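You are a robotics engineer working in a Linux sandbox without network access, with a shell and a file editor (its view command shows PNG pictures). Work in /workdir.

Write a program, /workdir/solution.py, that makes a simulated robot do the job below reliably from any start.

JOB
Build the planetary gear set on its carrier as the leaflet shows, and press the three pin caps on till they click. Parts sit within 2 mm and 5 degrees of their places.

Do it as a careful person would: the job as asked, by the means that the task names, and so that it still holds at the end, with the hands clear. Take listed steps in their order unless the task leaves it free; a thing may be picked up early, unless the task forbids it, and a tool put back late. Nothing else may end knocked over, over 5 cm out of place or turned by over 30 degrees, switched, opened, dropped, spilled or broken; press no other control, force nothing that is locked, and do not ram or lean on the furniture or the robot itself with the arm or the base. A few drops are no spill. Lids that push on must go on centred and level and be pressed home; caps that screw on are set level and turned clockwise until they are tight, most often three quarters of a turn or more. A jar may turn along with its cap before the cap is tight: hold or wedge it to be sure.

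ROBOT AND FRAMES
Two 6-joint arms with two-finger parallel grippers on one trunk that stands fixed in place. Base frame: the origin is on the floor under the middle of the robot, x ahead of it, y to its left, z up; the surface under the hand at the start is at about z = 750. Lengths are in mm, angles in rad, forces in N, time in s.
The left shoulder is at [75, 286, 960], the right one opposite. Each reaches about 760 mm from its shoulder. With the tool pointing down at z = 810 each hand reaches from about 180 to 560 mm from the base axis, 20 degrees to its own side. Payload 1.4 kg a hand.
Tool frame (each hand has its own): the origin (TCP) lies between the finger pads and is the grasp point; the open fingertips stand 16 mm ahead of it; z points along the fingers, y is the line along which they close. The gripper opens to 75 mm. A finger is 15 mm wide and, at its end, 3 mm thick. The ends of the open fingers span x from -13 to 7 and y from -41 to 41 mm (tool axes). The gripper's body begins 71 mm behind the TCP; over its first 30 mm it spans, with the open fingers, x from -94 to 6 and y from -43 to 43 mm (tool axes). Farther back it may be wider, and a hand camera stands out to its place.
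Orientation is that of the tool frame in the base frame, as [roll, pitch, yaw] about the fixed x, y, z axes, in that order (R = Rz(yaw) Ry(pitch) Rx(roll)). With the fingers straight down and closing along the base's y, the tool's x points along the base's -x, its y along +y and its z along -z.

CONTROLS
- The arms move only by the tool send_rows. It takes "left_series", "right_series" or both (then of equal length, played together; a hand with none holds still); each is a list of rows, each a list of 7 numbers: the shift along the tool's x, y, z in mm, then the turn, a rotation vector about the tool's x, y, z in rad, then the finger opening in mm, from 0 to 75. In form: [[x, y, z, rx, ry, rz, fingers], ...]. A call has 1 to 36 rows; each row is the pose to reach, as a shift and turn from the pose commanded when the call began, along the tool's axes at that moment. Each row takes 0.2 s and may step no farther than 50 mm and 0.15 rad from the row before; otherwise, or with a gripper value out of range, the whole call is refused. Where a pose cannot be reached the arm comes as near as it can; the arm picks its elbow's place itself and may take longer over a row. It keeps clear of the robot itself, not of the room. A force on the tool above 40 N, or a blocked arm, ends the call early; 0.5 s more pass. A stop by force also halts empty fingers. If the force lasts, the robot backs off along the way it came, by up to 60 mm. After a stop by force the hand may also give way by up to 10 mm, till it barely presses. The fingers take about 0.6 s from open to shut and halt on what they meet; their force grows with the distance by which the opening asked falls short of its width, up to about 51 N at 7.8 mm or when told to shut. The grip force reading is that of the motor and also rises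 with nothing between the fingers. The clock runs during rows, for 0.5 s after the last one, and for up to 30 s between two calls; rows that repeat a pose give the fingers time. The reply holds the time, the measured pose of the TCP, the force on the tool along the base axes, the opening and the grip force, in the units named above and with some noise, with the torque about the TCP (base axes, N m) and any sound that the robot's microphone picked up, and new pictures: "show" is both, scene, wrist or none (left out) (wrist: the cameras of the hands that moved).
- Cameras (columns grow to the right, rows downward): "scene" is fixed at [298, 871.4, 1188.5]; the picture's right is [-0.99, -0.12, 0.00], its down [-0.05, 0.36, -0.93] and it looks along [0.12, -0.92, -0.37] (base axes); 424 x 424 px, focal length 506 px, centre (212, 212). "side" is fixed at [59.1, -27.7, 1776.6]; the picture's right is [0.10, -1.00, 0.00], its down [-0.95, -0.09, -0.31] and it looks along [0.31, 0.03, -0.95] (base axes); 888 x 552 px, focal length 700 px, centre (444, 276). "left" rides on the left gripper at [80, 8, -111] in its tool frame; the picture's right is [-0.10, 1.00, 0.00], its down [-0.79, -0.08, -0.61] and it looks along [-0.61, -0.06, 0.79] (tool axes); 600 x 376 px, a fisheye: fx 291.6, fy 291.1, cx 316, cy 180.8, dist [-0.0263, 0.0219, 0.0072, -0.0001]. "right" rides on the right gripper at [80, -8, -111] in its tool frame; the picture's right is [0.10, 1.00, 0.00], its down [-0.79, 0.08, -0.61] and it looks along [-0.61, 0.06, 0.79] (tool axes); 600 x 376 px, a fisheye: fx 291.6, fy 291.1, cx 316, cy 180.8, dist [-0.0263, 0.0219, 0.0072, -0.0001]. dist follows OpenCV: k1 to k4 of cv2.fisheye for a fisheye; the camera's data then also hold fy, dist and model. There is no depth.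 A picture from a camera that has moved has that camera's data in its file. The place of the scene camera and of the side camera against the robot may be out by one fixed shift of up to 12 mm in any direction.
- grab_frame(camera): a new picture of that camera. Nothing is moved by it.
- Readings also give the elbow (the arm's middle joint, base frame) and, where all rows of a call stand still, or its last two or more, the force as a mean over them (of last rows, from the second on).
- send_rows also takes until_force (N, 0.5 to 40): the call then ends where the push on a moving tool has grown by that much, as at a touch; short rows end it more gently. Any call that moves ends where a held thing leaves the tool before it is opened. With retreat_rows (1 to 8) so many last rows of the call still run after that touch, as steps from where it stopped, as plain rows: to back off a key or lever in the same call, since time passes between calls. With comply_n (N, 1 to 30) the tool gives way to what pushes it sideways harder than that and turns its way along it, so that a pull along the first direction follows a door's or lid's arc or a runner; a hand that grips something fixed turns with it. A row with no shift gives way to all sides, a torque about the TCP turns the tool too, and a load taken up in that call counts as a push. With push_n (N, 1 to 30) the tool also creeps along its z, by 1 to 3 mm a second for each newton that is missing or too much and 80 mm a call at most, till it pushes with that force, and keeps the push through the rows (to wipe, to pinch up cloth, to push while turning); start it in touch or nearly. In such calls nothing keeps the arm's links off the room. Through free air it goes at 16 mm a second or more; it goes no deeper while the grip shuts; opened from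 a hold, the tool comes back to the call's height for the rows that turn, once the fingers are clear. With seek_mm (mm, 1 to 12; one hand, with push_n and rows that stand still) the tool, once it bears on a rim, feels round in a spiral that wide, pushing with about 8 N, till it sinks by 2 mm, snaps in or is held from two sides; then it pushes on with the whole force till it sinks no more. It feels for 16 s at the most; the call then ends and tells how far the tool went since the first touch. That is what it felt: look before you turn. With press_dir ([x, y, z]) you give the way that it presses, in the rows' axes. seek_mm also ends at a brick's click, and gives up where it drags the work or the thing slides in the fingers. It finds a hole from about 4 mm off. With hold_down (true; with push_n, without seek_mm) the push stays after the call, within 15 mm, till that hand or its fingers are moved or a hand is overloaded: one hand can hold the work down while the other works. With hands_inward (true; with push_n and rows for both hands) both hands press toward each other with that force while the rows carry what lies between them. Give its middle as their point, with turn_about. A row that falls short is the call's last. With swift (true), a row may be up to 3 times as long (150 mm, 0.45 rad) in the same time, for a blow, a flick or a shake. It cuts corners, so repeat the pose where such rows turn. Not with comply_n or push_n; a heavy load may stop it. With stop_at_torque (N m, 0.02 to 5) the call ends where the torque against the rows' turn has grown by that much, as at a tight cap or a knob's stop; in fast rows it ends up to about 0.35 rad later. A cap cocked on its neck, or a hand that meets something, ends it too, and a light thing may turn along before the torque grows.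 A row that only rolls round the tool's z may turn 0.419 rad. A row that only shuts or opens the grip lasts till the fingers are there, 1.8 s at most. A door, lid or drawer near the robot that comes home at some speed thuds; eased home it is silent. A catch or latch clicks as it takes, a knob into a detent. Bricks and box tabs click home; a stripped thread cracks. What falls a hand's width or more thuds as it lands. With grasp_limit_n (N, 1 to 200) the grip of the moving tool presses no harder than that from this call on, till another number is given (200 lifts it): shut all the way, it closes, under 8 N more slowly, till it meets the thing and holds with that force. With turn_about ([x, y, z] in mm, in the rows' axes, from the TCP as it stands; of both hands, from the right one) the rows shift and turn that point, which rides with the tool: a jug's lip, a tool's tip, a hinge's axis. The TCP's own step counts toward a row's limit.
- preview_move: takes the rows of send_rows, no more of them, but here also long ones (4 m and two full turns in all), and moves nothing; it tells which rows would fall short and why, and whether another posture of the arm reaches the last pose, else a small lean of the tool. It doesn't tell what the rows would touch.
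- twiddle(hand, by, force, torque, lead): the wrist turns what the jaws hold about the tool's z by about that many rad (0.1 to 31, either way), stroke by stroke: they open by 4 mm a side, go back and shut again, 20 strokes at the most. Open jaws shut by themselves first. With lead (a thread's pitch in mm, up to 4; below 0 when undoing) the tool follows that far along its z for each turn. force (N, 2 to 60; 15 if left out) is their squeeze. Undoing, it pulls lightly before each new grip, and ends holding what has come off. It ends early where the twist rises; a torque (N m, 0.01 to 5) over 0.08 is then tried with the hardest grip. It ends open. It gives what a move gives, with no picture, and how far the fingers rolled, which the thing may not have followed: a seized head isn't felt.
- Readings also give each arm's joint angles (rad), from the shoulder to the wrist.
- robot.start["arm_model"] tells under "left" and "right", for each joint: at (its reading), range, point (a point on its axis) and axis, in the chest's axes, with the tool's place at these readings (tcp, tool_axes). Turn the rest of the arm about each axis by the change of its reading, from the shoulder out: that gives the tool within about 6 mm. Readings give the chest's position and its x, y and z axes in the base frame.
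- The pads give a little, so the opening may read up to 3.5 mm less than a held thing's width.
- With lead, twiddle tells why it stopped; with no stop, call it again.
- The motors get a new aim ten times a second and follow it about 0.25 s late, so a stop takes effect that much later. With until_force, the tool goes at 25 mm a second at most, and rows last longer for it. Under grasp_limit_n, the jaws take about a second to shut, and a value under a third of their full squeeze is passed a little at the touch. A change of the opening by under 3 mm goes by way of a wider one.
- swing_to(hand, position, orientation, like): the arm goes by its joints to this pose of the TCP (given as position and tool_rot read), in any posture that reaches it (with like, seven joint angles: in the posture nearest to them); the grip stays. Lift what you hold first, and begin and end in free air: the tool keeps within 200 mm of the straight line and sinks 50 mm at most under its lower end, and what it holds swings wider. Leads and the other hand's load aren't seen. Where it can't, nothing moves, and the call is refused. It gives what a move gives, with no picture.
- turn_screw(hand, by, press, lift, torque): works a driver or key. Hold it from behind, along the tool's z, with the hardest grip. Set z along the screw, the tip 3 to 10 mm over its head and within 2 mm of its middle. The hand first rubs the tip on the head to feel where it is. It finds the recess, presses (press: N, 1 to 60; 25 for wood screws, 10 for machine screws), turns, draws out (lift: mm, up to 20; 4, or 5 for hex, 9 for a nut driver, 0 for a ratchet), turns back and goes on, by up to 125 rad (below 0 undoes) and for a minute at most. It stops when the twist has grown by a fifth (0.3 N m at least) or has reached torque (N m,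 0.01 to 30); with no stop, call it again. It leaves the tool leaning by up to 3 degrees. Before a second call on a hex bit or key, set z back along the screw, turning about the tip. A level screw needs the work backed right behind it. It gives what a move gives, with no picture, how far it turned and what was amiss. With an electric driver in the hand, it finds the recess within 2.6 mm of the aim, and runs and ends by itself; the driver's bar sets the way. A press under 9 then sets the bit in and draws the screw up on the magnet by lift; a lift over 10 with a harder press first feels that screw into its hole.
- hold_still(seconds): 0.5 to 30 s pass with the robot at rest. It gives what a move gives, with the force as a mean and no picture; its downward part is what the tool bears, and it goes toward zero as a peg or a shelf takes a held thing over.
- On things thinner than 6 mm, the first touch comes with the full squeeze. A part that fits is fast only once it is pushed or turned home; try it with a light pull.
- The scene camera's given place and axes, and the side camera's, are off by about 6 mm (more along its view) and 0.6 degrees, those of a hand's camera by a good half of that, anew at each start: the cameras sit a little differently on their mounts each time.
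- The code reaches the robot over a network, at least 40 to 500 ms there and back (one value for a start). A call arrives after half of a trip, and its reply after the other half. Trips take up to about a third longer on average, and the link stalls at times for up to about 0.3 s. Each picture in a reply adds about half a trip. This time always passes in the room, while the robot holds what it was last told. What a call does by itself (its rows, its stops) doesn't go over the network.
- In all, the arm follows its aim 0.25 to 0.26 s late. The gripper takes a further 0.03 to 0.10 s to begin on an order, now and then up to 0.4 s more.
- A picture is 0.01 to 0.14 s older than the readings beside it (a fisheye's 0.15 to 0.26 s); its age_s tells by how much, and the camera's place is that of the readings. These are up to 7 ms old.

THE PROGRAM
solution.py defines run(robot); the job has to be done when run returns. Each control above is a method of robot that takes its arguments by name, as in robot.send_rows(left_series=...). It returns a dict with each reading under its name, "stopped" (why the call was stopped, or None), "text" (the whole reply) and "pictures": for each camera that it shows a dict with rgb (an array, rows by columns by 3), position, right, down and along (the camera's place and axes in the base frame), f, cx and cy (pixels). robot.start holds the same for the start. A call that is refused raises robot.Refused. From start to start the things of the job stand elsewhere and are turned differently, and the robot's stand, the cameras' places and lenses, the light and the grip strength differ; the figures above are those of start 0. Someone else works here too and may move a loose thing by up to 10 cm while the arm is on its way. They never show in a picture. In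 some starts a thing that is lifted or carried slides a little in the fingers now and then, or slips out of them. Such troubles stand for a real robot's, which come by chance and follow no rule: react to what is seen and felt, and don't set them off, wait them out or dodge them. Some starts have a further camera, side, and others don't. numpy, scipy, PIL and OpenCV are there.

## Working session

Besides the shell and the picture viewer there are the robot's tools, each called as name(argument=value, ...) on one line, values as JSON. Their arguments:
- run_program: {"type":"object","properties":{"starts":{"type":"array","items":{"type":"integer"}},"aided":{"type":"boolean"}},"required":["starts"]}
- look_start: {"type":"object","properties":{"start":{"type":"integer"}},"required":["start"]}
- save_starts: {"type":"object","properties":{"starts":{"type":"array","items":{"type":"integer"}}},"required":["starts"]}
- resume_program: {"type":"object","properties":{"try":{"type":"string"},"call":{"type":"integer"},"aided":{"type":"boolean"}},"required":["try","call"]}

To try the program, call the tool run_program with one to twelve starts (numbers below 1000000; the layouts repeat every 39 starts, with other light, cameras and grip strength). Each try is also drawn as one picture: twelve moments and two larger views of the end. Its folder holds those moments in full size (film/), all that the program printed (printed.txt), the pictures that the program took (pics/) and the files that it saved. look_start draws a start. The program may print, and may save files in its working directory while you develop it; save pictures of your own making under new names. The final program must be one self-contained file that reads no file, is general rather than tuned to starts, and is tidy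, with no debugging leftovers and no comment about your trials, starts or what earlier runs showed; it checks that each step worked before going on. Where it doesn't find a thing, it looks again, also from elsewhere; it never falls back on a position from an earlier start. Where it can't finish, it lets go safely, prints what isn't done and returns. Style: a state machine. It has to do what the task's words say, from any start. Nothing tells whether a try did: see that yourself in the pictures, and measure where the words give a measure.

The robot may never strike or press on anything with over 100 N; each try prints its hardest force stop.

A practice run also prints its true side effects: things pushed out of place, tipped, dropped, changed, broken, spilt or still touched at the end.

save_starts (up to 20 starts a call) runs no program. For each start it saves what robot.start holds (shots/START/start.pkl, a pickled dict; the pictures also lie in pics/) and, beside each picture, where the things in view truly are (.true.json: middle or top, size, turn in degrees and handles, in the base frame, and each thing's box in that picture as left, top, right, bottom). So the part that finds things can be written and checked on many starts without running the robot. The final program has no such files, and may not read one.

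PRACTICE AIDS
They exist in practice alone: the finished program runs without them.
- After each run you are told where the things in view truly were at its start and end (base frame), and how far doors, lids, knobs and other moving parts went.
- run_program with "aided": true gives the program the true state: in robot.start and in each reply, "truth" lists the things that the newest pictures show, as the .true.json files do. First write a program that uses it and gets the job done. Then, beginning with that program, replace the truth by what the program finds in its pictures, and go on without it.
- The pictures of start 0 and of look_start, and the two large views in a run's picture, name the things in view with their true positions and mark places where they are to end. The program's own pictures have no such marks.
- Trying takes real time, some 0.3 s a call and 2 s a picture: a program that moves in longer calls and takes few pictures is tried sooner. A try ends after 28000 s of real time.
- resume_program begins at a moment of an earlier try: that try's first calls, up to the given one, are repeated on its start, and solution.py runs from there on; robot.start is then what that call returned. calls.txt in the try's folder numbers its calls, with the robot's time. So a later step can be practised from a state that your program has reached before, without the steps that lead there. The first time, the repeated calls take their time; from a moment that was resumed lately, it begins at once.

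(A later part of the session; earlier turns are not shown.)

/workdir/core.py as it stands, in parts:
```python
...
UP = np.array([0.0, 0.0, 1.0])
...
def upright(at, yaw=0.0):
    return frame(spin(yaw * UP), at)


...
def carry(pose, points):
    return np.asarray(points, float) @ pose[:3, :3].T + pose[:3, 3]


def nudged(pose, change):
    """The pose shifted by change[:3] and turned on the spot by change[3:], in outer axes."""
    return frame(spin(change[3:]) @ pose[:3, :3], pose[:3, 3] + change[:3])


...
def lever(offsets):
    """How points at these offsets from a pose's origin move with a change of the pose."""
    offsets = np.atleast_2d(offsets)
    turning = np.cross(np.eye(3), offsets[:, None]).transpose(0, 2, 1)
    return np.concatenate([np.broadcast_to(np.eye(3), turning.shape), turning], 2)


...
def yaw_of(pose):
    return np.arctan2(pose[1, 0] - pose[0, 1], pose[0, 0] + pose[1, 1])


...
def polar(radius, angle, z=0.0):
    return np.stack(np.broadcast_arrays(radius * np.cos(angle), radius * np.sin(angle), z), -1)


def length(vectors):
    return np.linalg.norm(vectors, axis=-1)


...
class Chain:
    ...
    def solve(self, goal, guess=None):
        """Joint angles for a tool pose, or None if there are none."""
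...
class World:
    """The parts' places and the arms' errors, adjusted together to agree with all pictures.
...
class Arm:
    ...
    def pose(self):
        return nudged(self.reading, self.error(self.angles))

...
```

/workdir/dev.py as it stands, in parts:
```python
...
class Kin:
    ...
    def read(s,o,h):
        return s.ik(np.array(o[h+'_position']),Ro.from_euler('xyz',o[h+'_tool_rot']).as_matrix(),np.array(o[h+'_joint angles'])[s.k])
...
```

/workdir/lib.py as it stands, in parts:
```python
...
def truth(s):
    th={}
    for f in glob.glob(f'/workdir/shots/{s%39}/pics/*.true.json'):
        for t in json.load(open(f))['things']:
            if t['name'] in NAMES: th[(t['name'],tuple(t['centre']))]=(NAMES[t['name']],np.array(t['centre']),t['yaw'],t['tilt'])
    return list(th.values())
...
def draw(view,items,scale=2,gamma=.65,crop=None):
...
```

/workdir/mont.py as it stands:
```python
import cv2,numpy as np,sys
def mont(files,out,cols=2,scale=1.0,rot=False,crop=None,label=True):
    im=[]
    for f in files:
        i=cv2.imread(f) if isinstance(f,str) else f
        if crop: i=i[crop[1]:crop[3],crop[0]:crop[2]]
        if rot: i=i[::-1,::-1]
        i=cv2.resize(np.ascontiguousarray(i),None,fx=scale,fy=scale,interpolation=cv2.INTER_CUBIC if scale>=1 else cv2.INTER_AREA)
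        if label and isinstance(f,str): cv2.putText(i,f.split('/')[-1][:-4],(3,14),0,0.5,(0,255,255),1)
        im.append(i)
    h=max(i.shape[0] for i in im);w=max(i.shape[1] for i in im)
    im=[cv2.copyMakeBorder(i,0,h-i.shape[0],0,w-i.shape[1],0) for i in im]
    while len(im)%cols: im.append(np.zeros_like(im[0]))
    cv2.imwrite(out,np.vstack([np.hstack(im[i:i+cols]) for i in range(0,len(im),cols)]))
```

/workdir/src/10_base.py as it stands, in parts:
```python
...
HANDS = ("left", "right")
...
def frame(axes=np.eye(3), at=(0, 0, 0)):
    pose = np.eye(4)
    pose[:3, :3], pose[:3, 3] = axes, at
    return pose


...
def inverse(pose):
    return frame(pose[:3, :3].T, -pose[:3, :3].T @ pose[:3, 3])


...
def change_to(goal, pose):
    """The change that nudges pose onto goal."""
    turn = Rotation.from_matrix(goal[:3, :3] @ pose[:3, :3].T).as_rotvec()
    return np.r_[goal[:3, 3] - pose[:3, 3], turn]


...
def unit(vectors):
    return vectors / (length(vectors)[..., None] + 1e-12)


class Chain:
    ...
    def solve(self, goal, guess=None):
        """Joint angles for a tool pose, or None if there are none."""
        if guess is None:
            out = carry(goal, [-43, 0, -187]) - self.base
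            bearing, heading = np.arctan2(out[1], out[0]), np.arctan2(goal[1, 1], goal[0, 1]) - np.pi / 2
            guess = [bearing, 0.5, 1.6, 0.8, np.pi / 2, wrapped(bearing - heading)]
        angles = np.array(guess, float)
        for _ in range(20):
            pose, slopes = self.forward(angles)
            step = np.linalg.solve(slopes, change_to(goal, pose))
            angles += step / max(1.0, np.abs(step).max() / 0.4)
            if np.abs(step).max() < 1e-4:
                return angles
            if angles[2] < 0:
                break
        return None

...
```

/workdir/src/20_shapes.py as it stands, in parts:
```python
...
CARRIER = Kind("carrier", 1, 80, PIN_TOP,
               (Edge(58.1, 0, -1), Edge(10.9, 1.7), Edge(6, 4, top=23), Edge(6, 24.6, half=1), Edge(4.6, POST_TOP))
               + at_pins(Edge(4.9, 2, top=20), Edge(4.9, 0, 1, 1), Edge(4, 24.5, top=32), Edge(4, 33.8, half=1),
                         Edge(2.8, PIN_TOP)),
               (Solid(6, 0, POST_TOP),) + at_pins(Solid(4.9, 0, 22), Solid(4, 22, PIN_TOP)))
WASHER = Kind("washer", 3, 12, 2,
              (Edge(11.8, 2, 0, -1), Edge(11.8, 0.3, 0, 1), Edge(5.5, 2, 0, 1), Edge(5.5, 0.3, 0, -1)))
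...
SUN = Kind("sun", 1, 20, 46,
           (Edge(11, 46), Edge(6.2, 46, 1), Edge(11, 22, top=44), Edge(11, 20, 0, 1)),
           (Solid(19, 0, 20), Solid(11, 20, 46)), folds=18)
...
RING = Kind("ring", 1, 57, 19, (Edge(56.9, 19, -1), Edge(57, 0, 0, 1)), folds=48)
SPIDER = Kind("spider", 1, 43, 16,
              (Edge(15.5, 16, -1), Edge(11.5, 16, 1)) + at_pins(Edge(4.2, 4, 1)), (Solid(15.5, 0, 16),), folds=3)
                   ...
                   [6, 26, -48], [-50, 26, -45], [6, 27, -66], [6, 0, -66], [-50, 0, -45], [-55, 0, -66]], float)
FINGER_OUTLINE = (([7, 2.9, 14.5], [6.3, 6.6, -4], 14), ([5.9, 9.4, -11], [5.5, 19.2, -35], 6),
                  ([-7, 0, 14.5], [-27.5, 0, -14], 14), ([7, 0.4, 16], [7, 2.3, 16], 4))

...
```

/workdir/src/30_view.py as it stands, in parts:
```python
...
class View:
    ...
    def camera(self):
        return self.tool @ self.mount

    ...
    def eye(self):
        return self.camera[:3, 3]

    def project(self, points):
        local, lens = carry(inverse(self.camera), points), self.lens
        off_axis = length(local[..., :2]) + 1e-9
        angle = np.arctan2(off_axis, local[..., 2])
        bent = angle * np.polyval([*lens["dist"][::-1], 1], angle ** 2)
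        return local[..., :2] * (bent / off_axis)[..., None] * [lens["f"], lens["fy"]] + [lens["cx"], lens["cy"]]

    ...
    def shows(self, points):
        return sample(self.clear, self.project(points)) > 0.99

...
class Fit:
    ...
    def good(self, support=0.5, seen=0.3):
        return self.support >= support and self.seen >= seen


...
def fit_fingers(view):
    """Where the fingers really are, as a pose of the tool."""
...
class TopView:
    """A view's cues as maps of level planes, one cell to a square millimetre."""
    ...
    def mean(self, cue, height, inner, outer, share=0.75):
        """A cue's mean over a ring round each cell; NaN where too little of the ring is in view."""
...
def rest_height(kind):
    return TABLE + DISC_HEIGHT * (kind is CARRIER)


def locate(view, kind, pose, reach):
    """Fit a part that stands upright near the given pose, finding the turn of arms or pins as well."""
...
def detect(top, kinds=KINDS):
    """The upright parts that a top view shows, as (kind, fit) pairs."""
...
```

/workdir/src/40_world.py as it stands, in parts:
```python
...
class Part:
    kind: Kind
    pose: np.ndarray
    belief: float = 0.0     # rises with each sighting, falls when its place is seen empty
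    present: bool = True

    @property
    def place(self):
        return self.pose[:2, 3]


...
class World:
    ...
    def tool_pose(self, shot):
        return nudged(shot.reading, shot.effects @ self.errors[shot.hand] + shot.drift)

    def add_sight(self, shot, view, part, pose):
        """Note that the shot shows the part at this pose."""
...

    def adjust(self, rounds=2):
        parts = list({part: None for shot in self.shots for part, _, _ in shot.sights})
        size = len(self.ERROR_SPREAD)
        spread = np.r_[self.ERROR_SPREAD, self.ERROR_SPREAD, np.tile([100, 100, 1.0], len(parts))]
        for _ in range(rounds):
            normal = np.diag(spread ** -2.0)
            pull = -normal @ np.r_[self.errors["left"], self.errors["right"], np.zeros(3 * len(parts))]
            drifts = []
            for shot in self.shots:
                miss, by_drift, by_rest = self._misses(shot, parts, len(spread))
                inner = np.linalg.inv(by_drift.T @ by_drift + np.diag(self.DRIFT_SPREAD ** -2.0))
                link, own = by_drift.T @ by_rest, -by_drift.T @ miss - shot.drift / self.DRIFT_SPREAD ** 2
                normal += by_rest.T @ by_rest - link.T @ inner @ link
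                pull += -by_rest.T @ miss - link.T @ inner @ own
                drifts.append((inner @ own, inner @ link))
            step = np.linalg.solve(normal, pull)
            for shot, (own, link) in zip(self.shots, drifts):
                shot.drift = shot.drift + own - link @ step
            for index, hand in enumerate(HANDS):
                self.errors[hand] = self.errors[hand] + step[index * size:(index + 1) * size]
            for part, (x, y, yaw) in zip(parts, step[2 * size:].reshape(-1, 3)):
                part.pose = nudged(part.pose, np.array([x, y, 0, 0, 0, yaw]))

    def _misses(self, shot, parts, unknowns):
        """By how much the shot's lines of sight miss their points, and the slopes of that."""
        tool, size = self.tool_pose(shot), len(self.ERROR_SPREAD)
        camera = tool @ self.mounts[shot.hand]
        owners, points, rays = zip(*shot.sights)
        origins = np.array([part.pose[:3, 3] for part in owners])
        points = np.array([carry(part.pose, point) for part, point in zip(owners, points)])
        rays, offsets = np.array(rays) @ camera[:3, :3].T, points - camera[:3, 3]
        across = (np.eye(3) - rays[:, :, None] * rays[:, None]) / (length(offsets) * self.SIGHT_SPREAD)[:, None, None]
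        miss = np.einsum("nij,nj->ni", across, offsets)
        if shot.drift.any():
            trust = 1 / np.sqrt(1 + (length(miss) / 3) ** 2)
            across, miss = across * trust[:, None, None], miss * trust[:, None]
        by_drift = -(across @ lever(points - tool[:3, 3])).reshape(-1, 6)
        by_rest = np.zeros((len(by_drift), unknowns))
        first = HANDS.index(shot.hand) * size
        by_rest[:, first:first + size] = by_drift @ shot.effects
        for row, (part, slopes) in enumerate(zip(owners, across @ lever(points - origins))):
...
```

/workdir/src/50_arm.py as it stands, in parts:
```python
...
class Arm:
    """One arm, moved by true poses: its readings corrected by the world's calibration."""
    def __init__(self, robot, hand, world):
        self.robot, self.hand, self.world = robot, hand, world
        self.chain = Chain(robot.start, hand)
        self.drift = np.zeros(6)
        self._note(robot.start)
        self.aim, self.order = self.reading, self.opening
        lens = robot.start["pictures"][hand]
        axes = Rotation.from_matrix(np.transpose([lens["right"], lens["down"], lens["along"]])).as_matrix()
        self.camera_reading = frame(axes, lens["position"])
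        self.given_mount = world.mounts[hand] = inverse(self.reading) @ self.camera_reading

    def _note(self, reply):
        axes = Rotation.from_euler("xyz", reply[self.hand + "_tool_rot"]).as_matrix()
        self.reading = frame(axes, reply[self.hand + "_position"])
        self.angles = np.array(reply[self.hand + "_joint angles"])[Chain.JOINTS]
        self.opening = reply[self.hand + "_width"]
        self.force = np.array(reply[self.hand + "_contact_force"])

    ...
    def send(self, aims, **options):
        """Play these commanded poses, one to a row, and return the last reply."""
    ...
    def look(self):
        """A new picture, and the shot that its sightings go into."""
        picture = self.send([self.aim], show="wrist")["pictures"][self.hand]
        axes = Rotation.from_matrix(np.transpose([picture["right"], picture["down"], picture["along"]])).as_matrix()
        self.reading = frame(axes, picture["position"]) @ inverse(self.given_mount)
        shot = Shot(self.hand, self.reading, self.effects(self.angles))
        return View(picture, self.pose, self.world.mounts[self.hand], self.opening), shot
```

```bash
cd /workdir; python3 - <<'E'
s=open('/workdir/src/10_base.py').read()
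s=s.replace('[-43, 0, -187]','[-44, 0, -240]')
open('/workdir/src/10_base.py','w').write(s)
s=open('/workdir/src/20_shapes.py').read()
s=s.replace('''(([7, 2.9, 14.5], [6.3, 6.6, -4], 14), ([5.9, 9.4, -11], [5.5, 19.2, -35], 6),
                  ([-7, 0, 14.5], [-27.5, 0, -14], 14)''','''(([7, 2.9, 14.5], [6.3, 6.55, -4], 14), ([5.9, 9.35, -11], [5.5, 18.6, -35], 6),
                  ([-6.8, 0, 14.5], [-28.5, 0, -14], 14)''')
open('/workdir/src/20_shapes.py','w').write(s)
s=open('/workdir/src/50_arm.py').read()
s=s.replace('''        picture = self.send([self.aim], show="wrist")["pictures"][self.hand]
''','''        return self.view_of(self.send([self.aim], show="wrist")["pictures"][self.hand])

    def view_of(self, picture):
''').replace("        self.camera_reading = frame(axes, lens[\"position\"])\n","").replace("inverse(self.reading) @ self.camera_reading",'inverse(self.reading) @ frame(axes, lens["position"])')
open('/workdir/src/50_arm.py','w').write(s)
E
cat >> lib.py <<'E'
class Fake:
    def __init__(s,st): s.start=st
def replay(run):
    D=pickle.load(open(f'runs/{run}/log.pkl','rb'));W=World();A={h:Arm(Fake(D['start']),h,W) for h in HANDS}
    def view(h,i):
        o=D['LOG'][i]['o'];A[h]._note(o);return A[h].view_of(o['pictures'][h])
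    return D,W,A,view
E
cat > /tmp/a.py <<'E'
from lib import *
for run in ('006_start9','006_start2'):
    D,W,A,view=replay(run);ims=[]
    for h,tag,i in D['S']:
        v,sh=view(h,i);f=fit_fingers(v);print(h,tag,change_to(inverse(v.tool)@f.pose,np.eye(4))[:3],round(f.support,2),end=' ')
        t=time.time();hgt=v.eye[2]-750;top=TopView(v,v.eye[:2]+unit(v.camera[:2,2])*.5*hgt,int(hgt*1.1));d=detect(top)
        print(round(time.time()-t,1),[(k.name[:3],round(x.support,2)) for k,x in d])
        ims.append(draw(v,[(k,x.pose,k.name[:3]) for k,x in d],1,crop=(0,0,600,240)))
    mont(ims,f'v/{run[-1]}.png',4,.85)
E
python3 - < /tmp/a.py
```

```text
left find [-2.24  1.24  0.34] 0.64 3.7 [('car', 0.6), ('rin', 0.51), ('pla', 0.81), ('pla', 0.66), ('pla', 0.53), ('was', 0.9), ('bea', 0.49), ('bea', 0.55), ('cap', 0.68), ('cap', 0.53), ('cap', 0.58)]
left dance [-2.31  1.24  0.55] 0.62 1.3 [('car', 0.55), ('pla', 0.78), ('pla', 0.59), ('was', 0.89)]
left dance [-2.29  1.16  1.03] 0.58 1.4 [('car', 0.57), ('pla', 0.88), ('pla', 0.66), ('cap', 0.58)]
left dance [-2.22  1.23  0.07] 0.54 1.4 [('car', 0.56), ('pla', 0.66), ('pla', 0.56), ('pla', 0.5), ('cap', 0.53), ('cap', 0.53)]
left dance [-2.11  1.16 -0.17] 0.66 1.0 [('pla', 0.62), ('cap', 0.68)]
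left dance [-2.26  1.16  0.18] 0.57 0.9 [('bea', 0.56), ('cap', 0.71)]
left dance [-2.23  1.25  0.1 ] 0.59 0.9 [('cap', 0.58)]
left dance [-2.2   1.26  0.13] 0.45 2.0 [('car', 0.61), ('pla', 0.96), ('bea', 0.48)]
left survey [-2.27  1.17  0.7 ] 0.71 1.4 [('cap', 0.58)]
left survey [-2.15  1.22  0.57] 0.49 1.8 [('pla', 0.78), ('was', 0.89), ('cap', 0.61), ('cap', 0.71)]
left survey [-2.09  1.13  0.4 ] 0.61 2.1 [('car', 0.58), ('pla', 0.88), ('pla', 0.83), ('bea', 0.55), ('cap', 0.47), ('cap', 0.61), ('cap', 0.47)]
left survey [-2.25  1.11 -0.  ] 0.7 2.1 [('pla', 0.94), ('pla', 0.84), ('bea', 0.48), ('cap', 0.63)]
left survey [-1.94  1.28 -0.29] 0.51 1.8 [('sun', 0.59)]
left survey [-1.89  1.07  0.16] 0.38 1.9 [('sun', 0.49), ('cap', 0.84)]
left survey [-2.16  1.31  0.28] 0.43 2.0 [('car', 0.68), ('rin', 0.48), ('pla', 0.5), ('bea', 0.5), ('cap', 0.58), ('cap', 0.79)]
left survey [-2.25  1.16 -0.33] 0.58 2.5 [('pla', 0.75), ('bea', 0.56), ('cap', 0.53), ('cap', 0.5)]
left survey [-2.3   1.18  0.88] 0.61 1.7 [('spi', 0.51), ('sun', 0.47), ('cap', 0.55)]
left survey [-2.12  1.2   0.15] 0.66 1.9 [('sun', 0.56), ('cap', 0.47)]
left survey [-1.89  1.09 -0.12] 0.72 1.9 [('rin', 0.49), ('was', 0.46), ('cap', 0.5)]
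left survey [-2.22  1.17  0.39] 0.66 1.8 [('bea', 0.61), ('cap', 0.5)]
right dance [-0.34  2.46  2.27] 0.72 1.0 [('car', 0.6), ('pla', 0.84), ('cap', 0.46)]
right dance [-0.09  2.5   1.23] 0.62 1.1 [('car', 0.48), ('cap', 0.66)]
right dance [-0.33  2.45  2.02] 0.54 1.0 [('car', 0.51), ('pla', 0.72)]
right survey [-0.33  2.35  1.74] 0.47 1.5 [('cap', 0.47)]
right survey [-0.36  2.41  1.93] 0.5 1.8 [('pla', 0.69), ('was', 0.71), ('cap', 0.58)]
right survey [-0.37  2.5   2.65] 0.59 1.4 [('bea', 0.52)]
right survey [-0.18  2.3   2.24] 0.39 1.7 [('was', 0.57), ('bea', 0.48), ('cap', 0.5), ('cap', 0.5)]
right survey [-0.09  2.54  1.48] 0.46 2.0 [('was', 0.48), ('was', 0.81), ('bea', 0.61), ('bea', 0.51), ('cap', 0.53)]
right survey [-0.39  2.39  1.62] 0.58 1.9 []
right survey [-0.09  2.57  2.3 ] 0.54 1.6 []
right survey [-0.14  2.51  1.95] 0.59 1.7 [('cap', 0.59), ('cap', 0.5)]
right survey [-0.25  2.52  2.52] 0.46 1.8 []
right survey [-0.38  2.56  2.19] 0.7 1.5 []
left find [ 2.63 -0.64  0.17] 0.47 3.4 [('rin', 0.76), ('sun', 0.56), ('pla', 0.81), ('pla', 0.66), ('was', 0.86), ('bea', 0.73), ('bea', 0.6), ('bea', 0.46), ('cap', 0.74), ('cap', 0.53)]
left find [ 3.03 -0.34 -1.5 ] 0.75 3.9 [('car', 0.65), ('rin', 0.78), ('pla', 0.66), ('pla', 0.66), ('was', 0.96), ('bea', 0.59), ('bea', 0.55), ('cap', 0.76), ('cap', 0.74), ('cap', 0.58)]
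left dance [ 2.78 -0.51 -1.01] 0.62 1.7 [('car', 0.56), ('sun', 0.7), ('pla', 0.5), ('was', 0.7), ('was', 0.86), ('bea', 0.67), ('cap', 0.47), ('cap', 0.63), ('cap', 0.73)]
left dance [ 2.99 -0.5  -0.89] 0.61 1.8 [('car', 0.58), ('rin', 0.67), ('sun', 0.49), ('pla', 0.66), ('pla', 0.88), ('was', 0.75), ('bea', 0.7), ('cap', 0.5), ('cap', 0.47)]
left dance [1.83 0.11 0.63] 0.47 1.8 [('car', 0.67), ('sun', 0.62), ('pla', 0.72), ('bea', 0.68), ('bea', 0.52), ('cap', 0.53), ('cap', 0.58)]
left dance [ 3.12 -0.4  -1.57] 0.7 1.2 [('car', 0.69), ('was', 0.78), ('bea', 0.66), ('cap', 0.61), ('cap', 0.53)]
left dance [ 3.   -0.35 -1.07] 0.63 1.1 [('car', 0.72), ('sun', 0.55), ('pla', 0.66), ('bea', 0.55), ('cap', 0.66), ('cap', 0.79), ('cap', 0.53)]
left dance [ 2.72 -0.53 -1.03] 0.62 1.0 [('car', 0.69), ('sun', 0.52), ('was', 0.81), ('cap', 0.71)]
left dance [ 2.8  -0.58 -0.47] 0.53 2.1 [('car', 0.66), ('spi', 0.55), ('sun', 0.5), ('pla', 0.69), ('pla', 0.5), ('pla', 0.72)]
left survey [ 2.91 -0.35 -0.95] 0.58 1.9 [('car', 0.7), ('spi', 0.57), ('pla', 0.75), ('pla', 0.84), ('was', 0.86), ('bea', 0.74), ('cap', 0.68), ('cap', 0.68), ('cap', 0.58)]
left survey [ 2.69 -0.48 -0.45] 0.54 2.1 [('car', 0.62), ('rin', 0.7), ('sun', 0.54), ('pla', 0.72), ('pla', 0.53), ('was', 0.87), ('bea', 0.7), ('bea', 0.67), ('cap', 0.55), ('cap', 0.59), ('cap', 0.87), ('cap', 0.45)]
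left survey [ 2.96 -0.42 -1.1 ] 0.58 2.0 [('rin', 0.6), ('pla', 0.75), ('bea', 0.76), ('cap', 0.68), ('cap', 0.53)]
left survey [ 2.96 -0.38 -1.79] 0.76 1.6 [('pla', 0.75), ('cap', 0.54)]
left survey [2.96 0.4  3.18] 0.42 1.8 [('pla', 0.91), ('pla', 0.62), ('bea', 0.77), ('cap', 0.71), ('cap', 0.5)]
left survey [ 3.11 -0.34 -1.5 ] 0.59 2.0 [('car', 0.71), ('rin', 0.7), ('pla', 0.88), ('bea', 0.63), ('bea', 0.61), ('cap', 0.67), ('cap', 0.63)]
left survey [ 3.12 -0.51 -0.88] 0.61 2.1 [('car', 0.71), ('rin', 0.68), ('sun', 0.57), ('pla', 0.72), ('cap', 0.47)]
left survey [ 2.98 -0.42 -1.75] 0.7 1.9 [('sun', 0.58), ('pla', 0.84)]
left survey [ 2.99 -0.28 -1.74] 0.71 1.7 [('spi', 0.49), ('pla', 0.56)]
left survey [ 2.95 -0.3  -1.61] 0.74 1.8 [('pla', 0.5), ('cap', 0.47), ('cap', 0.46)]
left survey [ 2.88 -0.25 -1.69] 0.57 1.8 [('rin', 0.61), ('cap', 0.58), ('cap', 0.55)]
left survey [ 3.06 -0.33 -1.98] 0.76 2.1 [('cap', 0.46)]
right dance [-1.38 -0.09  3.77] 0.45 1.1 [('sun', 0.56), ('pla', 0.84), ('bea', 0.57), ('cap', 0.53)]
right dance [-1.59  0.06  4.56] 0.61 1.2 [('pla', 0.81), ('pla', 0.47), ('cap', 0.53)]
right dance [-0.79  0.18  1.83] 0.29 1.0 [('sun', 0.49), ('pla', 0.81), ('pla', 0.7)]
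right survey [0.29 0.85 1.85] 0.42 1.8 [('pla', 0.78), ('was', 0.68), ('bea', 0.56), ('bea', 0.48), ('cap', 0.71), ('cap', 0.61), ('cap', 0.79)]
right survey [-1.6  -0.03  4.36] 0.67 1.9 [('car', 0.67), ('pla', 0.84), ('pla', 0.59), ('was', 0.75), ('was', 0.52), ('bea', 0.56), ('bea', 0.51), ('cap', 0.61), ('cap', 0.63)]
right survey [-1.44 -0.04  3.78] 0.57 1.7 [('pla', 0.47), ('was', 0.7), ('bea', 0.54), ('bea', 0.62), ('cap', 0.55), ('cap', 0.66), ('cap', 0.5)]
right survey [-1.67 -0.01  4.76] 0.62 1.9 [('car', 0.66), ('was', 0.68), ('was', 0.63), ('bea', 0.6), ('bea', 0.55), ('bea', 0.61), ('cap', 0.47), ('cap', 0.92), ('cap', 0.5), ('cap', 0.58)]
right survey [-1.35  0.19  3.47] 0.47 2.2 [('car', 0.68), ('sun', 0.56), ('pla', 0.69), ('bea', 0.66), ('cap', 0.55), ('cap', 0.76), ('cap', 0.5)]
right survey [-1.5   0.33  2.12] 0.51 1.8 [('pla', 0.88), ('pla', 0.5)]
right survey [-1.57  0.06  4.15] 0.45 1.4 [('pla', 0.81), ('cap', 0.55)]
right survey [-0.99  0.05  1.68] 0.38 1.5 [('pla', 0.47), ('was', 0.59), ('bea', 0.63), ('cap', 0.53), ('cap', 0.76), ('cap', 0.58)]
right survey [0.74 1.06 0.52] 0.41 1.6 [('bea', 0.62), ('cap', 0.55)]
right survey [-0.61  0.57  0.93] 0.46 1.8 []
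```

View /workdir/v/9.png

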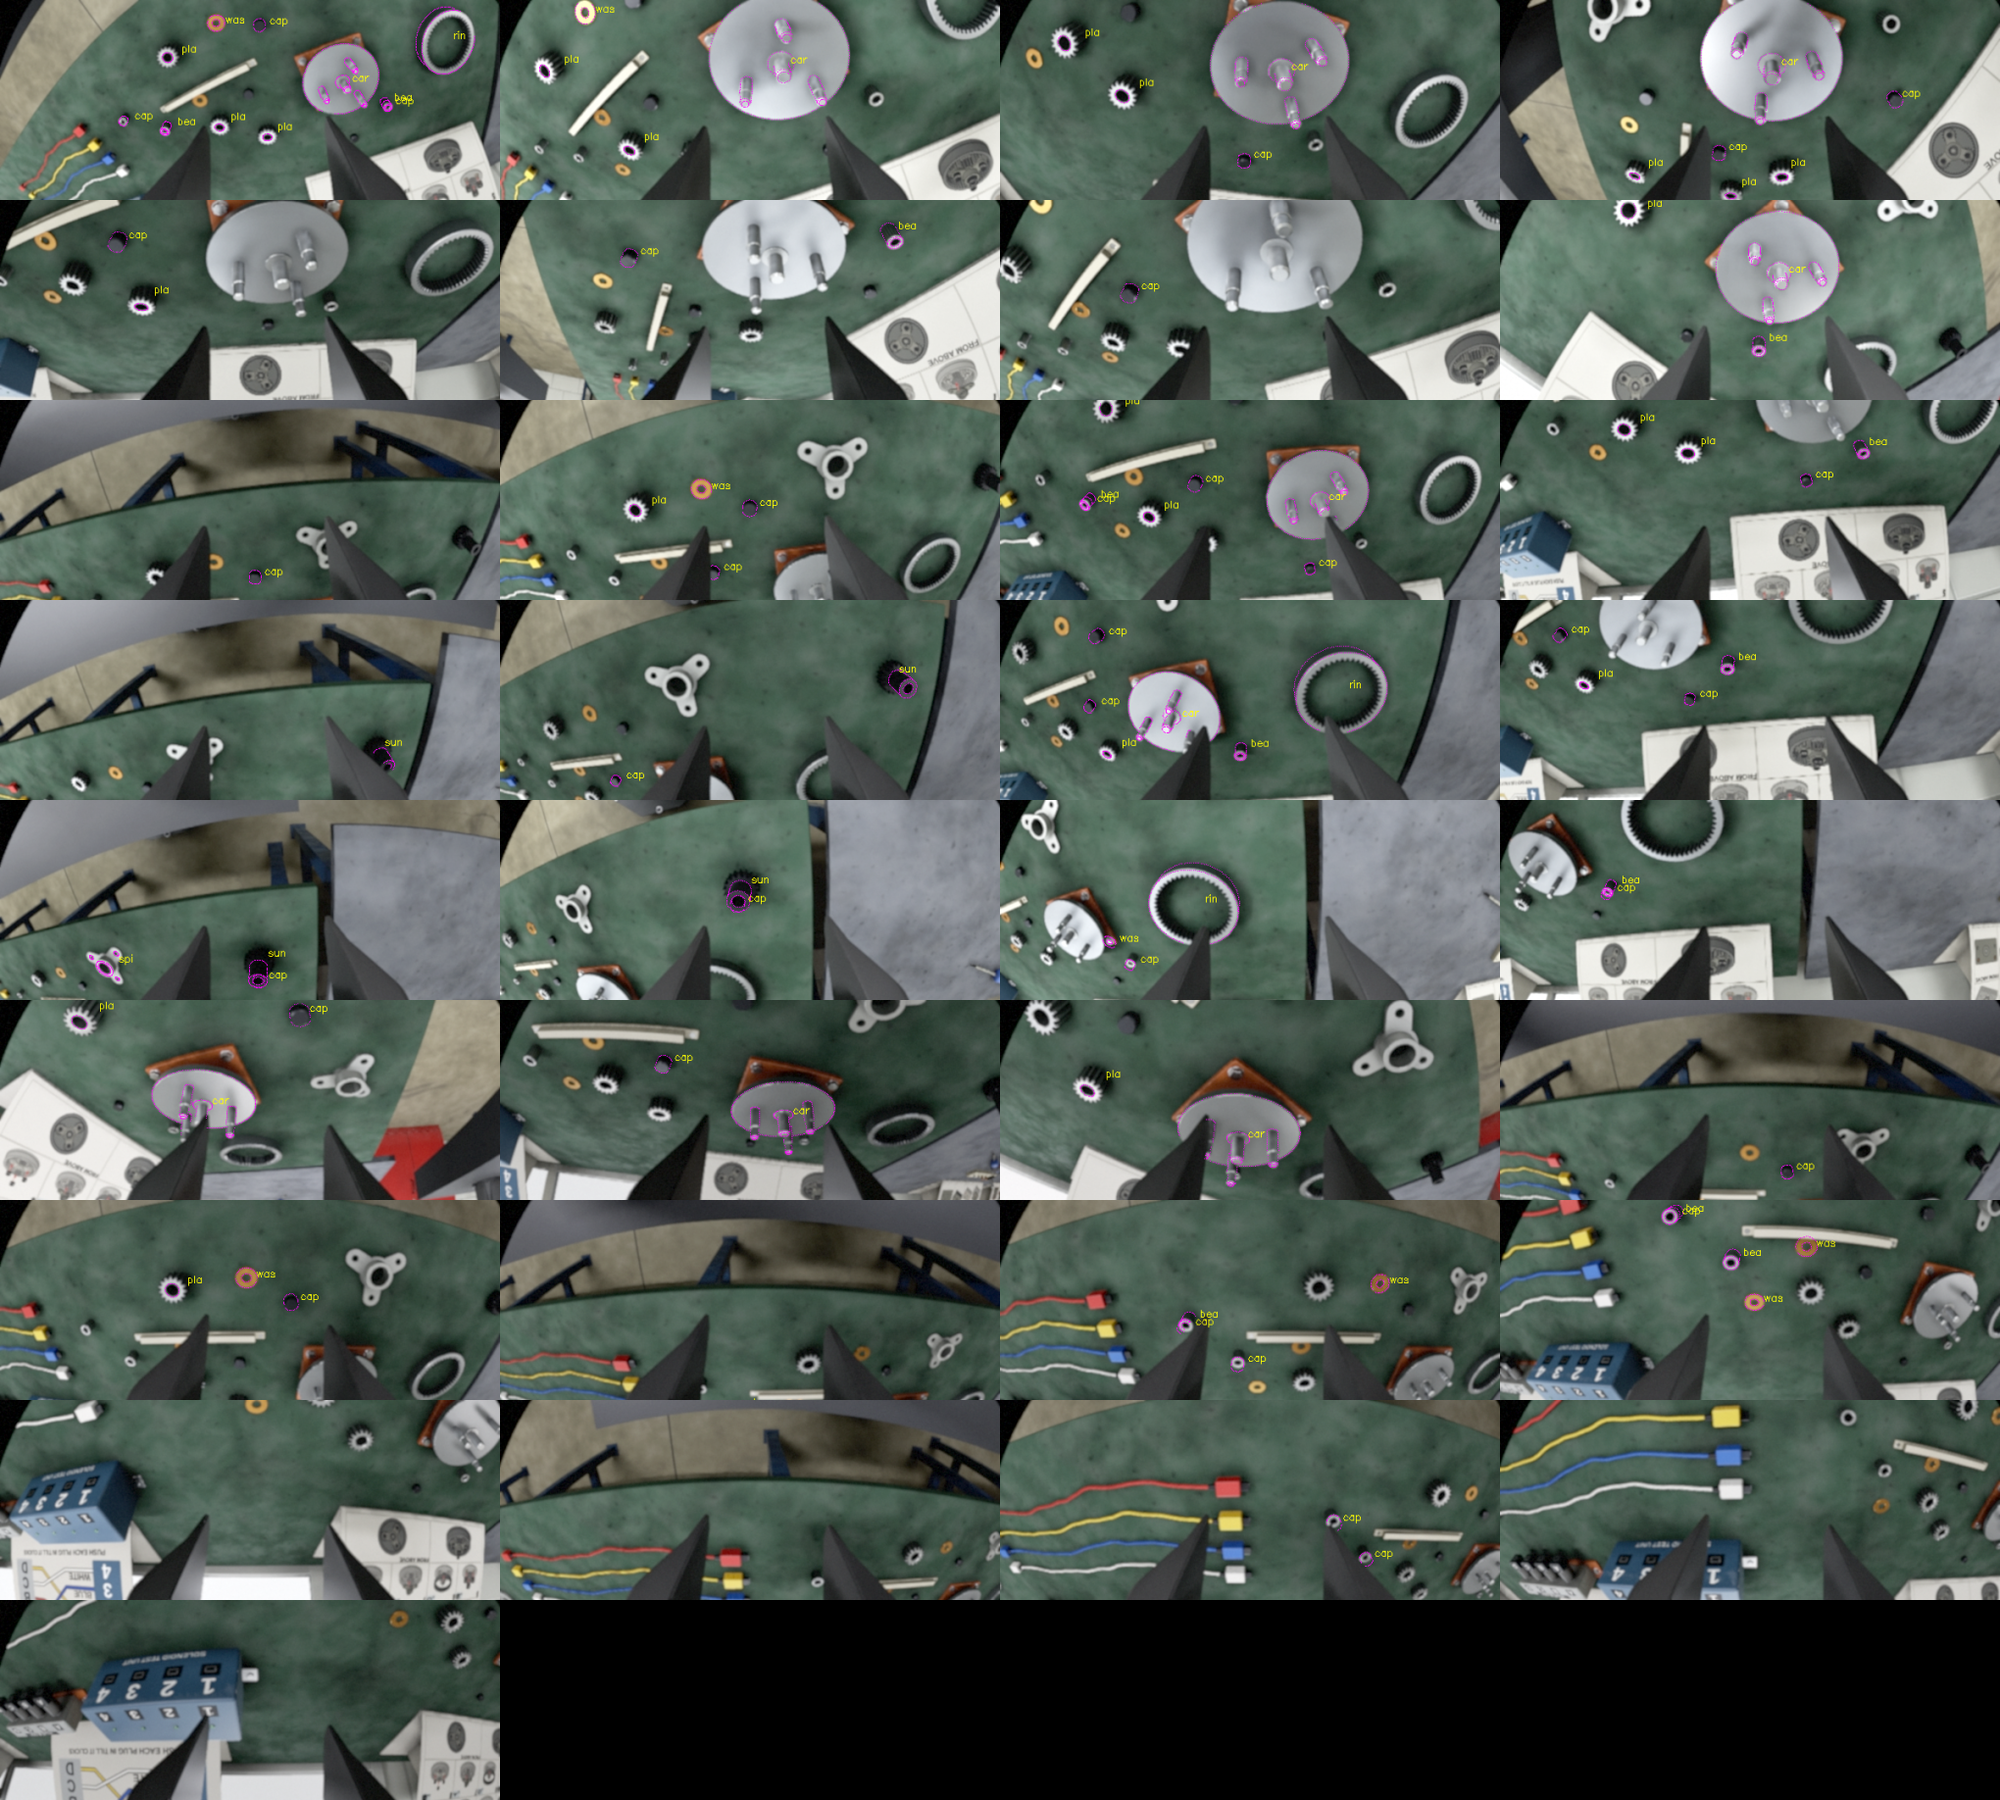

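```bash
cd /workdir; python3 - <<'E'
s=open('/workdir/src/40_world.py').read()
a=s.index('    def adjust(')
s=s[:a]+'''    def adjust(self, rounds=2):
        """Least squares over all shots, with each shot's drift eliminated on the way."""
        parts = [part for part in self.parts if part.trusted]
        shots = [shot for shot in self.shots if any(part.trusted for part, _, _ in shot.sights)]
        size = len(self.ERROR_SPREAD)
        spread = np.concatenate([self.ERROR_SPREAD] * 2 + [[100, 100, 6 if p.kind is WASHER else 0.01, 1] for p in parts])
        for _ in range(rounds):
            normal = np.diag(spread ** -2.0)
            offsets = [[0, 0, part.pose[2, 3] - rest_height(part.kind), 0] for part in parts]
            pull = -normal @ np.concatenate([self.errors[hand] for hand in HANDS] + offsets)
            drifts = []
            for shot in shots:
                miss, by_drift, by_rest = self._misses(shot, parts, len(spread))
                inner = np.linalg.inv(by_drift.T @ by_drift + np.diag(self.DRIFT_SPREAD ** -2.0))
                link, own = by_drift.T @ by_rest, -by_drift.T @ miss - shot.drift / self.DRIFT_SPREAD ** 2
                normal += by_rest.T @ by_rest - link.T @ inner @ link
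                pull += -by_rest.T @ miss - link.T @ inner @ own
                drifts.append((inner @ own, inner @ link))
            step = np.linalg.solve(normal, pull)
            for shot, (own, link) in zip(shots, drifts):
                shot.drift = shot.drift + own - link @ step
            for index, hand in enumerate(HANDS):
                self.errors[hand] = self.errors[hand] + step[index * size:(index + 1) * size]
            for part, (x, y, z, yaw) in zip(parts, step[2 * size:].reshape(-1, 4)):
                part.pose = nudged(part.pose, np.array([x, y, z, 0, 0, yaw]))

    def _misses(self, shot, parts, unknowns):
        """By how much the shot's lines of sight miss their points, and the slopes of that."""
        tool, size = self.tool_pose(shot), len(self.ERROR_SPREAD)
        camera = tool @ self.mounts[shot.hand]
        owners, points, rays = zip(*(sight for sight in shot.sights if sight[0].trusted))
        origins = np.array([part.pose[:3, 3] for part in owners])
        points = np.array([carry(part.pose, point) for part, point in zip(owners, points)])
        rays, offsets = np.array(rays) @ camera[:3, :3].T, points - camera[:3, 3]
        across = (np.eye(3) - rays[:, :, None] * rays[:, None]) / (length(offsets) * self.SIGHT_SPREAD)[:, None, None]
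        miss = np.einsum("nij,nj->ni", across, offsets)
        if shot.drift.any():
            trust = 1 / np.sqrt(1 + (length(miss) / 3) ** 2)
            across, miss = across * trust[:, None, None], miss * trust[:, None]
        by_drift = -(across @ lever(points - tool[:3, 3])).reshape(-1, 6)
        by_rest = np.zeros((len(by_drift), unknowns))
        first = HANDS.index(shot.hand) * size
        by_rest[:, first:first + size] = by_drift @ shot.effects
        for row, (part, slopes) in enumerate(zip(owners, across @ lever(points - origins))):
            first = 2 * size + 4 * parts.index(part)
            by_rest[3 * row:3 * row + 3, first:first + 4] = slopes[:, [0, 1, 2, 5]]
        return miss.ravel(), by_drift, by_rest
'''
s=s.replace('''    present: bool = True
''','''    present: bool = True
    trusted: bool = False   # whether the calibration may rest on it
''')
open('/workdir/src/40_world.py','w').write(s)
E
cat > /tmp/a.py <<'E'
from lib import *
out={}
for run,s,cx in (('006_start9',9,(495,115)),('006_start2',2,(395,65))):
    D,W,A,view=replay(run)
    for h in HANDS:
        F=[fit_fingers(view(h,i)[0]) for g,tag,i in D['S'] if g==h];V=[view(h,i)[0] for g,tag,i in D['S'] if g==h]
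        d=np.median([(inverse(v.tool)@f.pose)[:3,3] for v,f in zip(V,F) if f.support>.55],0);W.mounts[h]=inverse(frame(at=d))@A[h].given_mount;print(h,d)
    car=Part(CARRIER,upright([*cx,780],-np.pi/2),9,True,True);W.parts=[car]+[Part(k,upright([*c[:2],750]),9,True,True) for k,c,y,t in truth(s) if k is not CARRIER]
    P0=[p.pose.copy() for p in W.parts]
    for rnd in range(3):
        W.shots=[];VV=[]
        for h,tag,i in D['S']:
            v,sh=view(h,i);W.shots.append(sh);VV.append(v)
            for stage in (0,1):
                for p in (W.parts[1:] if stage else [car]):
                    dist=length(p.pose[:3,3]-v.eye)
                    if dist>400 or p.kind is SPIDER or not (p is car or v.shows(p.pose[:3,3]+p.kind.height*UP)): continue
                    if rnd==0 and stage: continue
                    f=locate(v,p.kind,p.pose,(30 if rnd==0 else 8) if p is car else 8)
                    if f.good(.45,.5): W.add_sight(sh,v,p,f.pose)
                if sh.sights and rnd<2: W.adjust(2);v.tool=W.tool_pose(sh)
        W.adjust(4)
        print(rnd,sum(len(x.sights) for x in W.shots),np.std([x.drift for x in W.shots if x.sights],0)*[1,1,1,57,57,57])
    for h in HANDS: print(np.degrees(W.errors[h][:6]),W.errors[h][6:]*([1]*3+[57]*3+[1]*3+[57]*3))
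    a=np.array([p[:2,3] for p in P0]);b=np.array([p.place for p in W.parts]);k=[p.kind is not SPIDER for p in W.parts]
    M=cv2.estimateAffinePartial2D(a[k],b[k],method=cv2.LMEDS)[0];print(M,np.hypot(*M[0,:2]),(b-a@M[:,:2].T-M[:,2]).T,[p.pose[2,3].round(1) for p in W.parts if p.kind is WASHER],np.degrees(yaw_of(car.pose)))
    for p,q in zip(W.parts,a):
        if p.kind is SPIDER: p.pose[:2,3]=M[:,:2]@q+M[:,2]
    for v,sh in zip(VV,W.shots): v.tool=W.tool_pose(sh)
    out[s]=(VV,[(p.kind.name,p.pose) for p in W.parts])
    print([np.abs(W._misses(sh,W.parts,200)[0]).mean().round(2) for sh in W.shots if sh.sights])
pickle.dump(out,open('/tmp/lab.pkl','wb'))
E
time python3 - < /tmp/a.py
```

```text
left [-2.24  1.17  0.26]
right [-0.35  2.5   2.07]Traceback (most recent call last):
  File "<stdin>", line 17, in <module>
  File "/workdir/core.py", line 297, in shows
    return sample(self.clear, self.project(points)) > 0.99
           ~~~~~~^^^^^^^^^^^^^^^^^^^^^^^^^^^^^^^^^^
  File "/workdir/core.py", line 259, in sample
    return values.reshape(-1, *image.shape[2:])[:len(flat)].reshape(*np.shape(pixels)[:-1], *image.shape[2:])
           ~~~~~~~~~~~~~~~~~~~~~~~~~~~~~~~~~~~~~~~~~~~~~~~~~~~~~~~~^^^^^^^^^^^^^^^^^^^^^^^^^^^^^^^^^^^^^^^^^^
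TypeError: reshape() takes exactly 1 argument (0 given)

real	0m0.967s
user	0m1.028s
sys	0m0.153s
```

```bash
cd /workdir; sed -i 's/\[:len(flat)\].reshape(\*np.shape(pixels)\[:-1\], \*image.shape\[2:\])/[:len(flat)].reshape(np.shape(pixels)[:-1] + image.shape[2:])/' src/30_view.py; time python3 - < /tmp/a.py
```

```text
left [-2.24  1.17  0.26]
right [-0.35  2.5   2.07]
0 153 [0.88 1.03 0.64 0.16 0.15 0.28]
1 241 [0.75 0.93 0.43 0.14 0.15 0.15]
2 247 [0.73 0.91 0.43 0.16 0.16 0.11]
[-0.68  0.36  0.1   2.41  0.38 -0.69] [ 0.29  1.45 -0.02  0.26 -0.31  0.   -0.19  0.3  -1.73  0.37  0.14 -0.  ]
[ 0.38  0.3  -0.35  0.16 -1.28  4.35] [-0.29 -1.45  0.34 -0.35 -0.55  0.    0.51  0.37 -1.46 -0.26 -0.08  0.06]
[[ 1.   -0.02 -3.82]
 [ 0.02  1.    0.72]] 0.9979795477473863 [[-0.13  0.18 -0.17  0.83 -0.56 -0.37  0.   -0.26  0.41  0.58 10.53 -0.23  6.58 -0.11  0.21 -0.38]
 [ 0.07  0.34  0.09 -0.83  0.39  0.23  0.29  0.31  0.15 -0.77 -5.31 -0.06 -5.59 -0.43 -0.21  0.42]] [np.float64(750.7), np.float64(750.7), np.float64(750.7)] -89.15534127709549
[np.float64(0.24), np.float64(0.52), np.float64(0.24), np.float64(0.22), np.float64(0.26), np.float64(0.29), np.float64(0.25), np.float64(0.35), np.float64(0.36), np.float64(0.79), np.float64(0.27), np.float64(0.29), np.float64(0.2), np.float64(0.13), np.float64(0.11), np.float64(0.12), np.float64(0.2), np.float64(0.32), np.float64(0.3), np.float64(0.48), np.float64(0.18), np.float64(0.2), np.float64(0.16), np.float64(0.22), np.float64(0.47), np.float64(0.25), np.float64(0.46), np.float64(0.18), np.float64(0.08), np.float64(0.07)]
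left [ 2.98 -0.37 -1.5 ]
right [-1.59 -0.02  4.46]
0 171 [0.66 0.88 0.52 0.16 0.1  0.18]
1 262 [0.8  0.57 0.36 0.13 0.14 0.09]
2 336 [0.82 0.73 0.34 0.12 0.15 0.09]
[ 0.92  0.3   0.25  0.15 -0.27  1.57] [-0.4   0.82  0.13  0.18 -0.57 -0.   -0.    0.07 -1.8   0.23 -0.12 -0.03]
[-0.61  0.24 -0.18  2.72  0.77  0.99] [ 0.4  -0.82  0.16 -0.45 -0.37 -0.    1.45  0.01 -1.85 -0.2  -0.33  0.02]
[[ 1.    0.01 -7.12]
 [-0.01  1.   -0.49]] 0.9996511117851409 [[ 0.05 -0.16  0.07  0.58 -0.42  0.34  0.31  0.38  0.21 -0.12 -0.13 -0.21  2.78  0.02 -0.29 -0.62]
 [ 0.07 -0.23 -0.21  0.09  0.32 -0.32  0.14 -0.15 -0.18 -0.44  0.64  0.04  4.26 -0.01  0.3  -0.07]] [np.float64(750.7), np.float64(751.1), np.float64(750.5)] -90.6034240094593
[np.float64(0.14), np.float64(0.16), np.float64(0.18), np.float64(0.49), np.float64(0.19), np.float64(0.22), np.float64(0.19), np.float64(0.11), np.float64(0.13), np.float64(0.58), np.float64(0.31), np.float64(0.14), np.float64(0.16), np.float64(0.27), np.float64(0.21), np.float64(0.16), np.float64(0.23), np.float64(0.12), np.float64(0.07), np.float64(0.04), np.float64(0.25), np.float64(0.16), np.float64(0.14), np.float64(0.46), np.float64(0.31), np.float64(0.2), np.float64(0.27), np.float64(0.42), np.float64(0.19), np.float64(0.1), np.float64(0.23), np.float64(0.17)]
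real	0m36.481s
user	0m43.620s
sys	0m1.006s
```

```bash
cd /workdir; cat > /tmp/a.py <<'E'
from lib import *
lab=pickle.load(open('/tmp/lab.pkl','rb'));ims=[]
for s in (9,2):
  VV,parts=lab[s]
  for name,kind in (('spider',SPIDER),('sun',SUN),('ring',RING)):
    P=[p for n,p in parts if n==name][0]
    vs=sorted([v for v in VV if v.shows(carry(P,polar(kind.radius*.8,np.arange(8),10))).mean()>.8],key=lambda v:length(v.eye-P[:3,3]))[:4]
    for v in vs:
        f=locate(v,kind,P,14);u=np.round(v.project(carry(f.pose,[0,0,12]))).astype(int);r=55 if kind is not RING else 82
        sc=4 if kind is not RING else 3
        im=draw(v,[(kind,f.pose)],sc,.55);im=cv2.copyMakeBorder(im,400,400,400,400,0)[400+(u[1]-r)*sc:400+(u[1]+r)*sc,400+(u[0]-r)*sc:400+(u[0]+r)*sc]
        im=cv2.resize(im,(330,330),interpolation=cv2.INTER_AREA);cv2.putText(im,'%.2f %.0f'%(f.support,length(v.eye-P[:3,3])),(5,20),0,.6,(0,255,255));ims.append(im)
mont(ims,'v/a.png',6)
E
python3 - < /tmp/a.py
```

```text
(no output)
```

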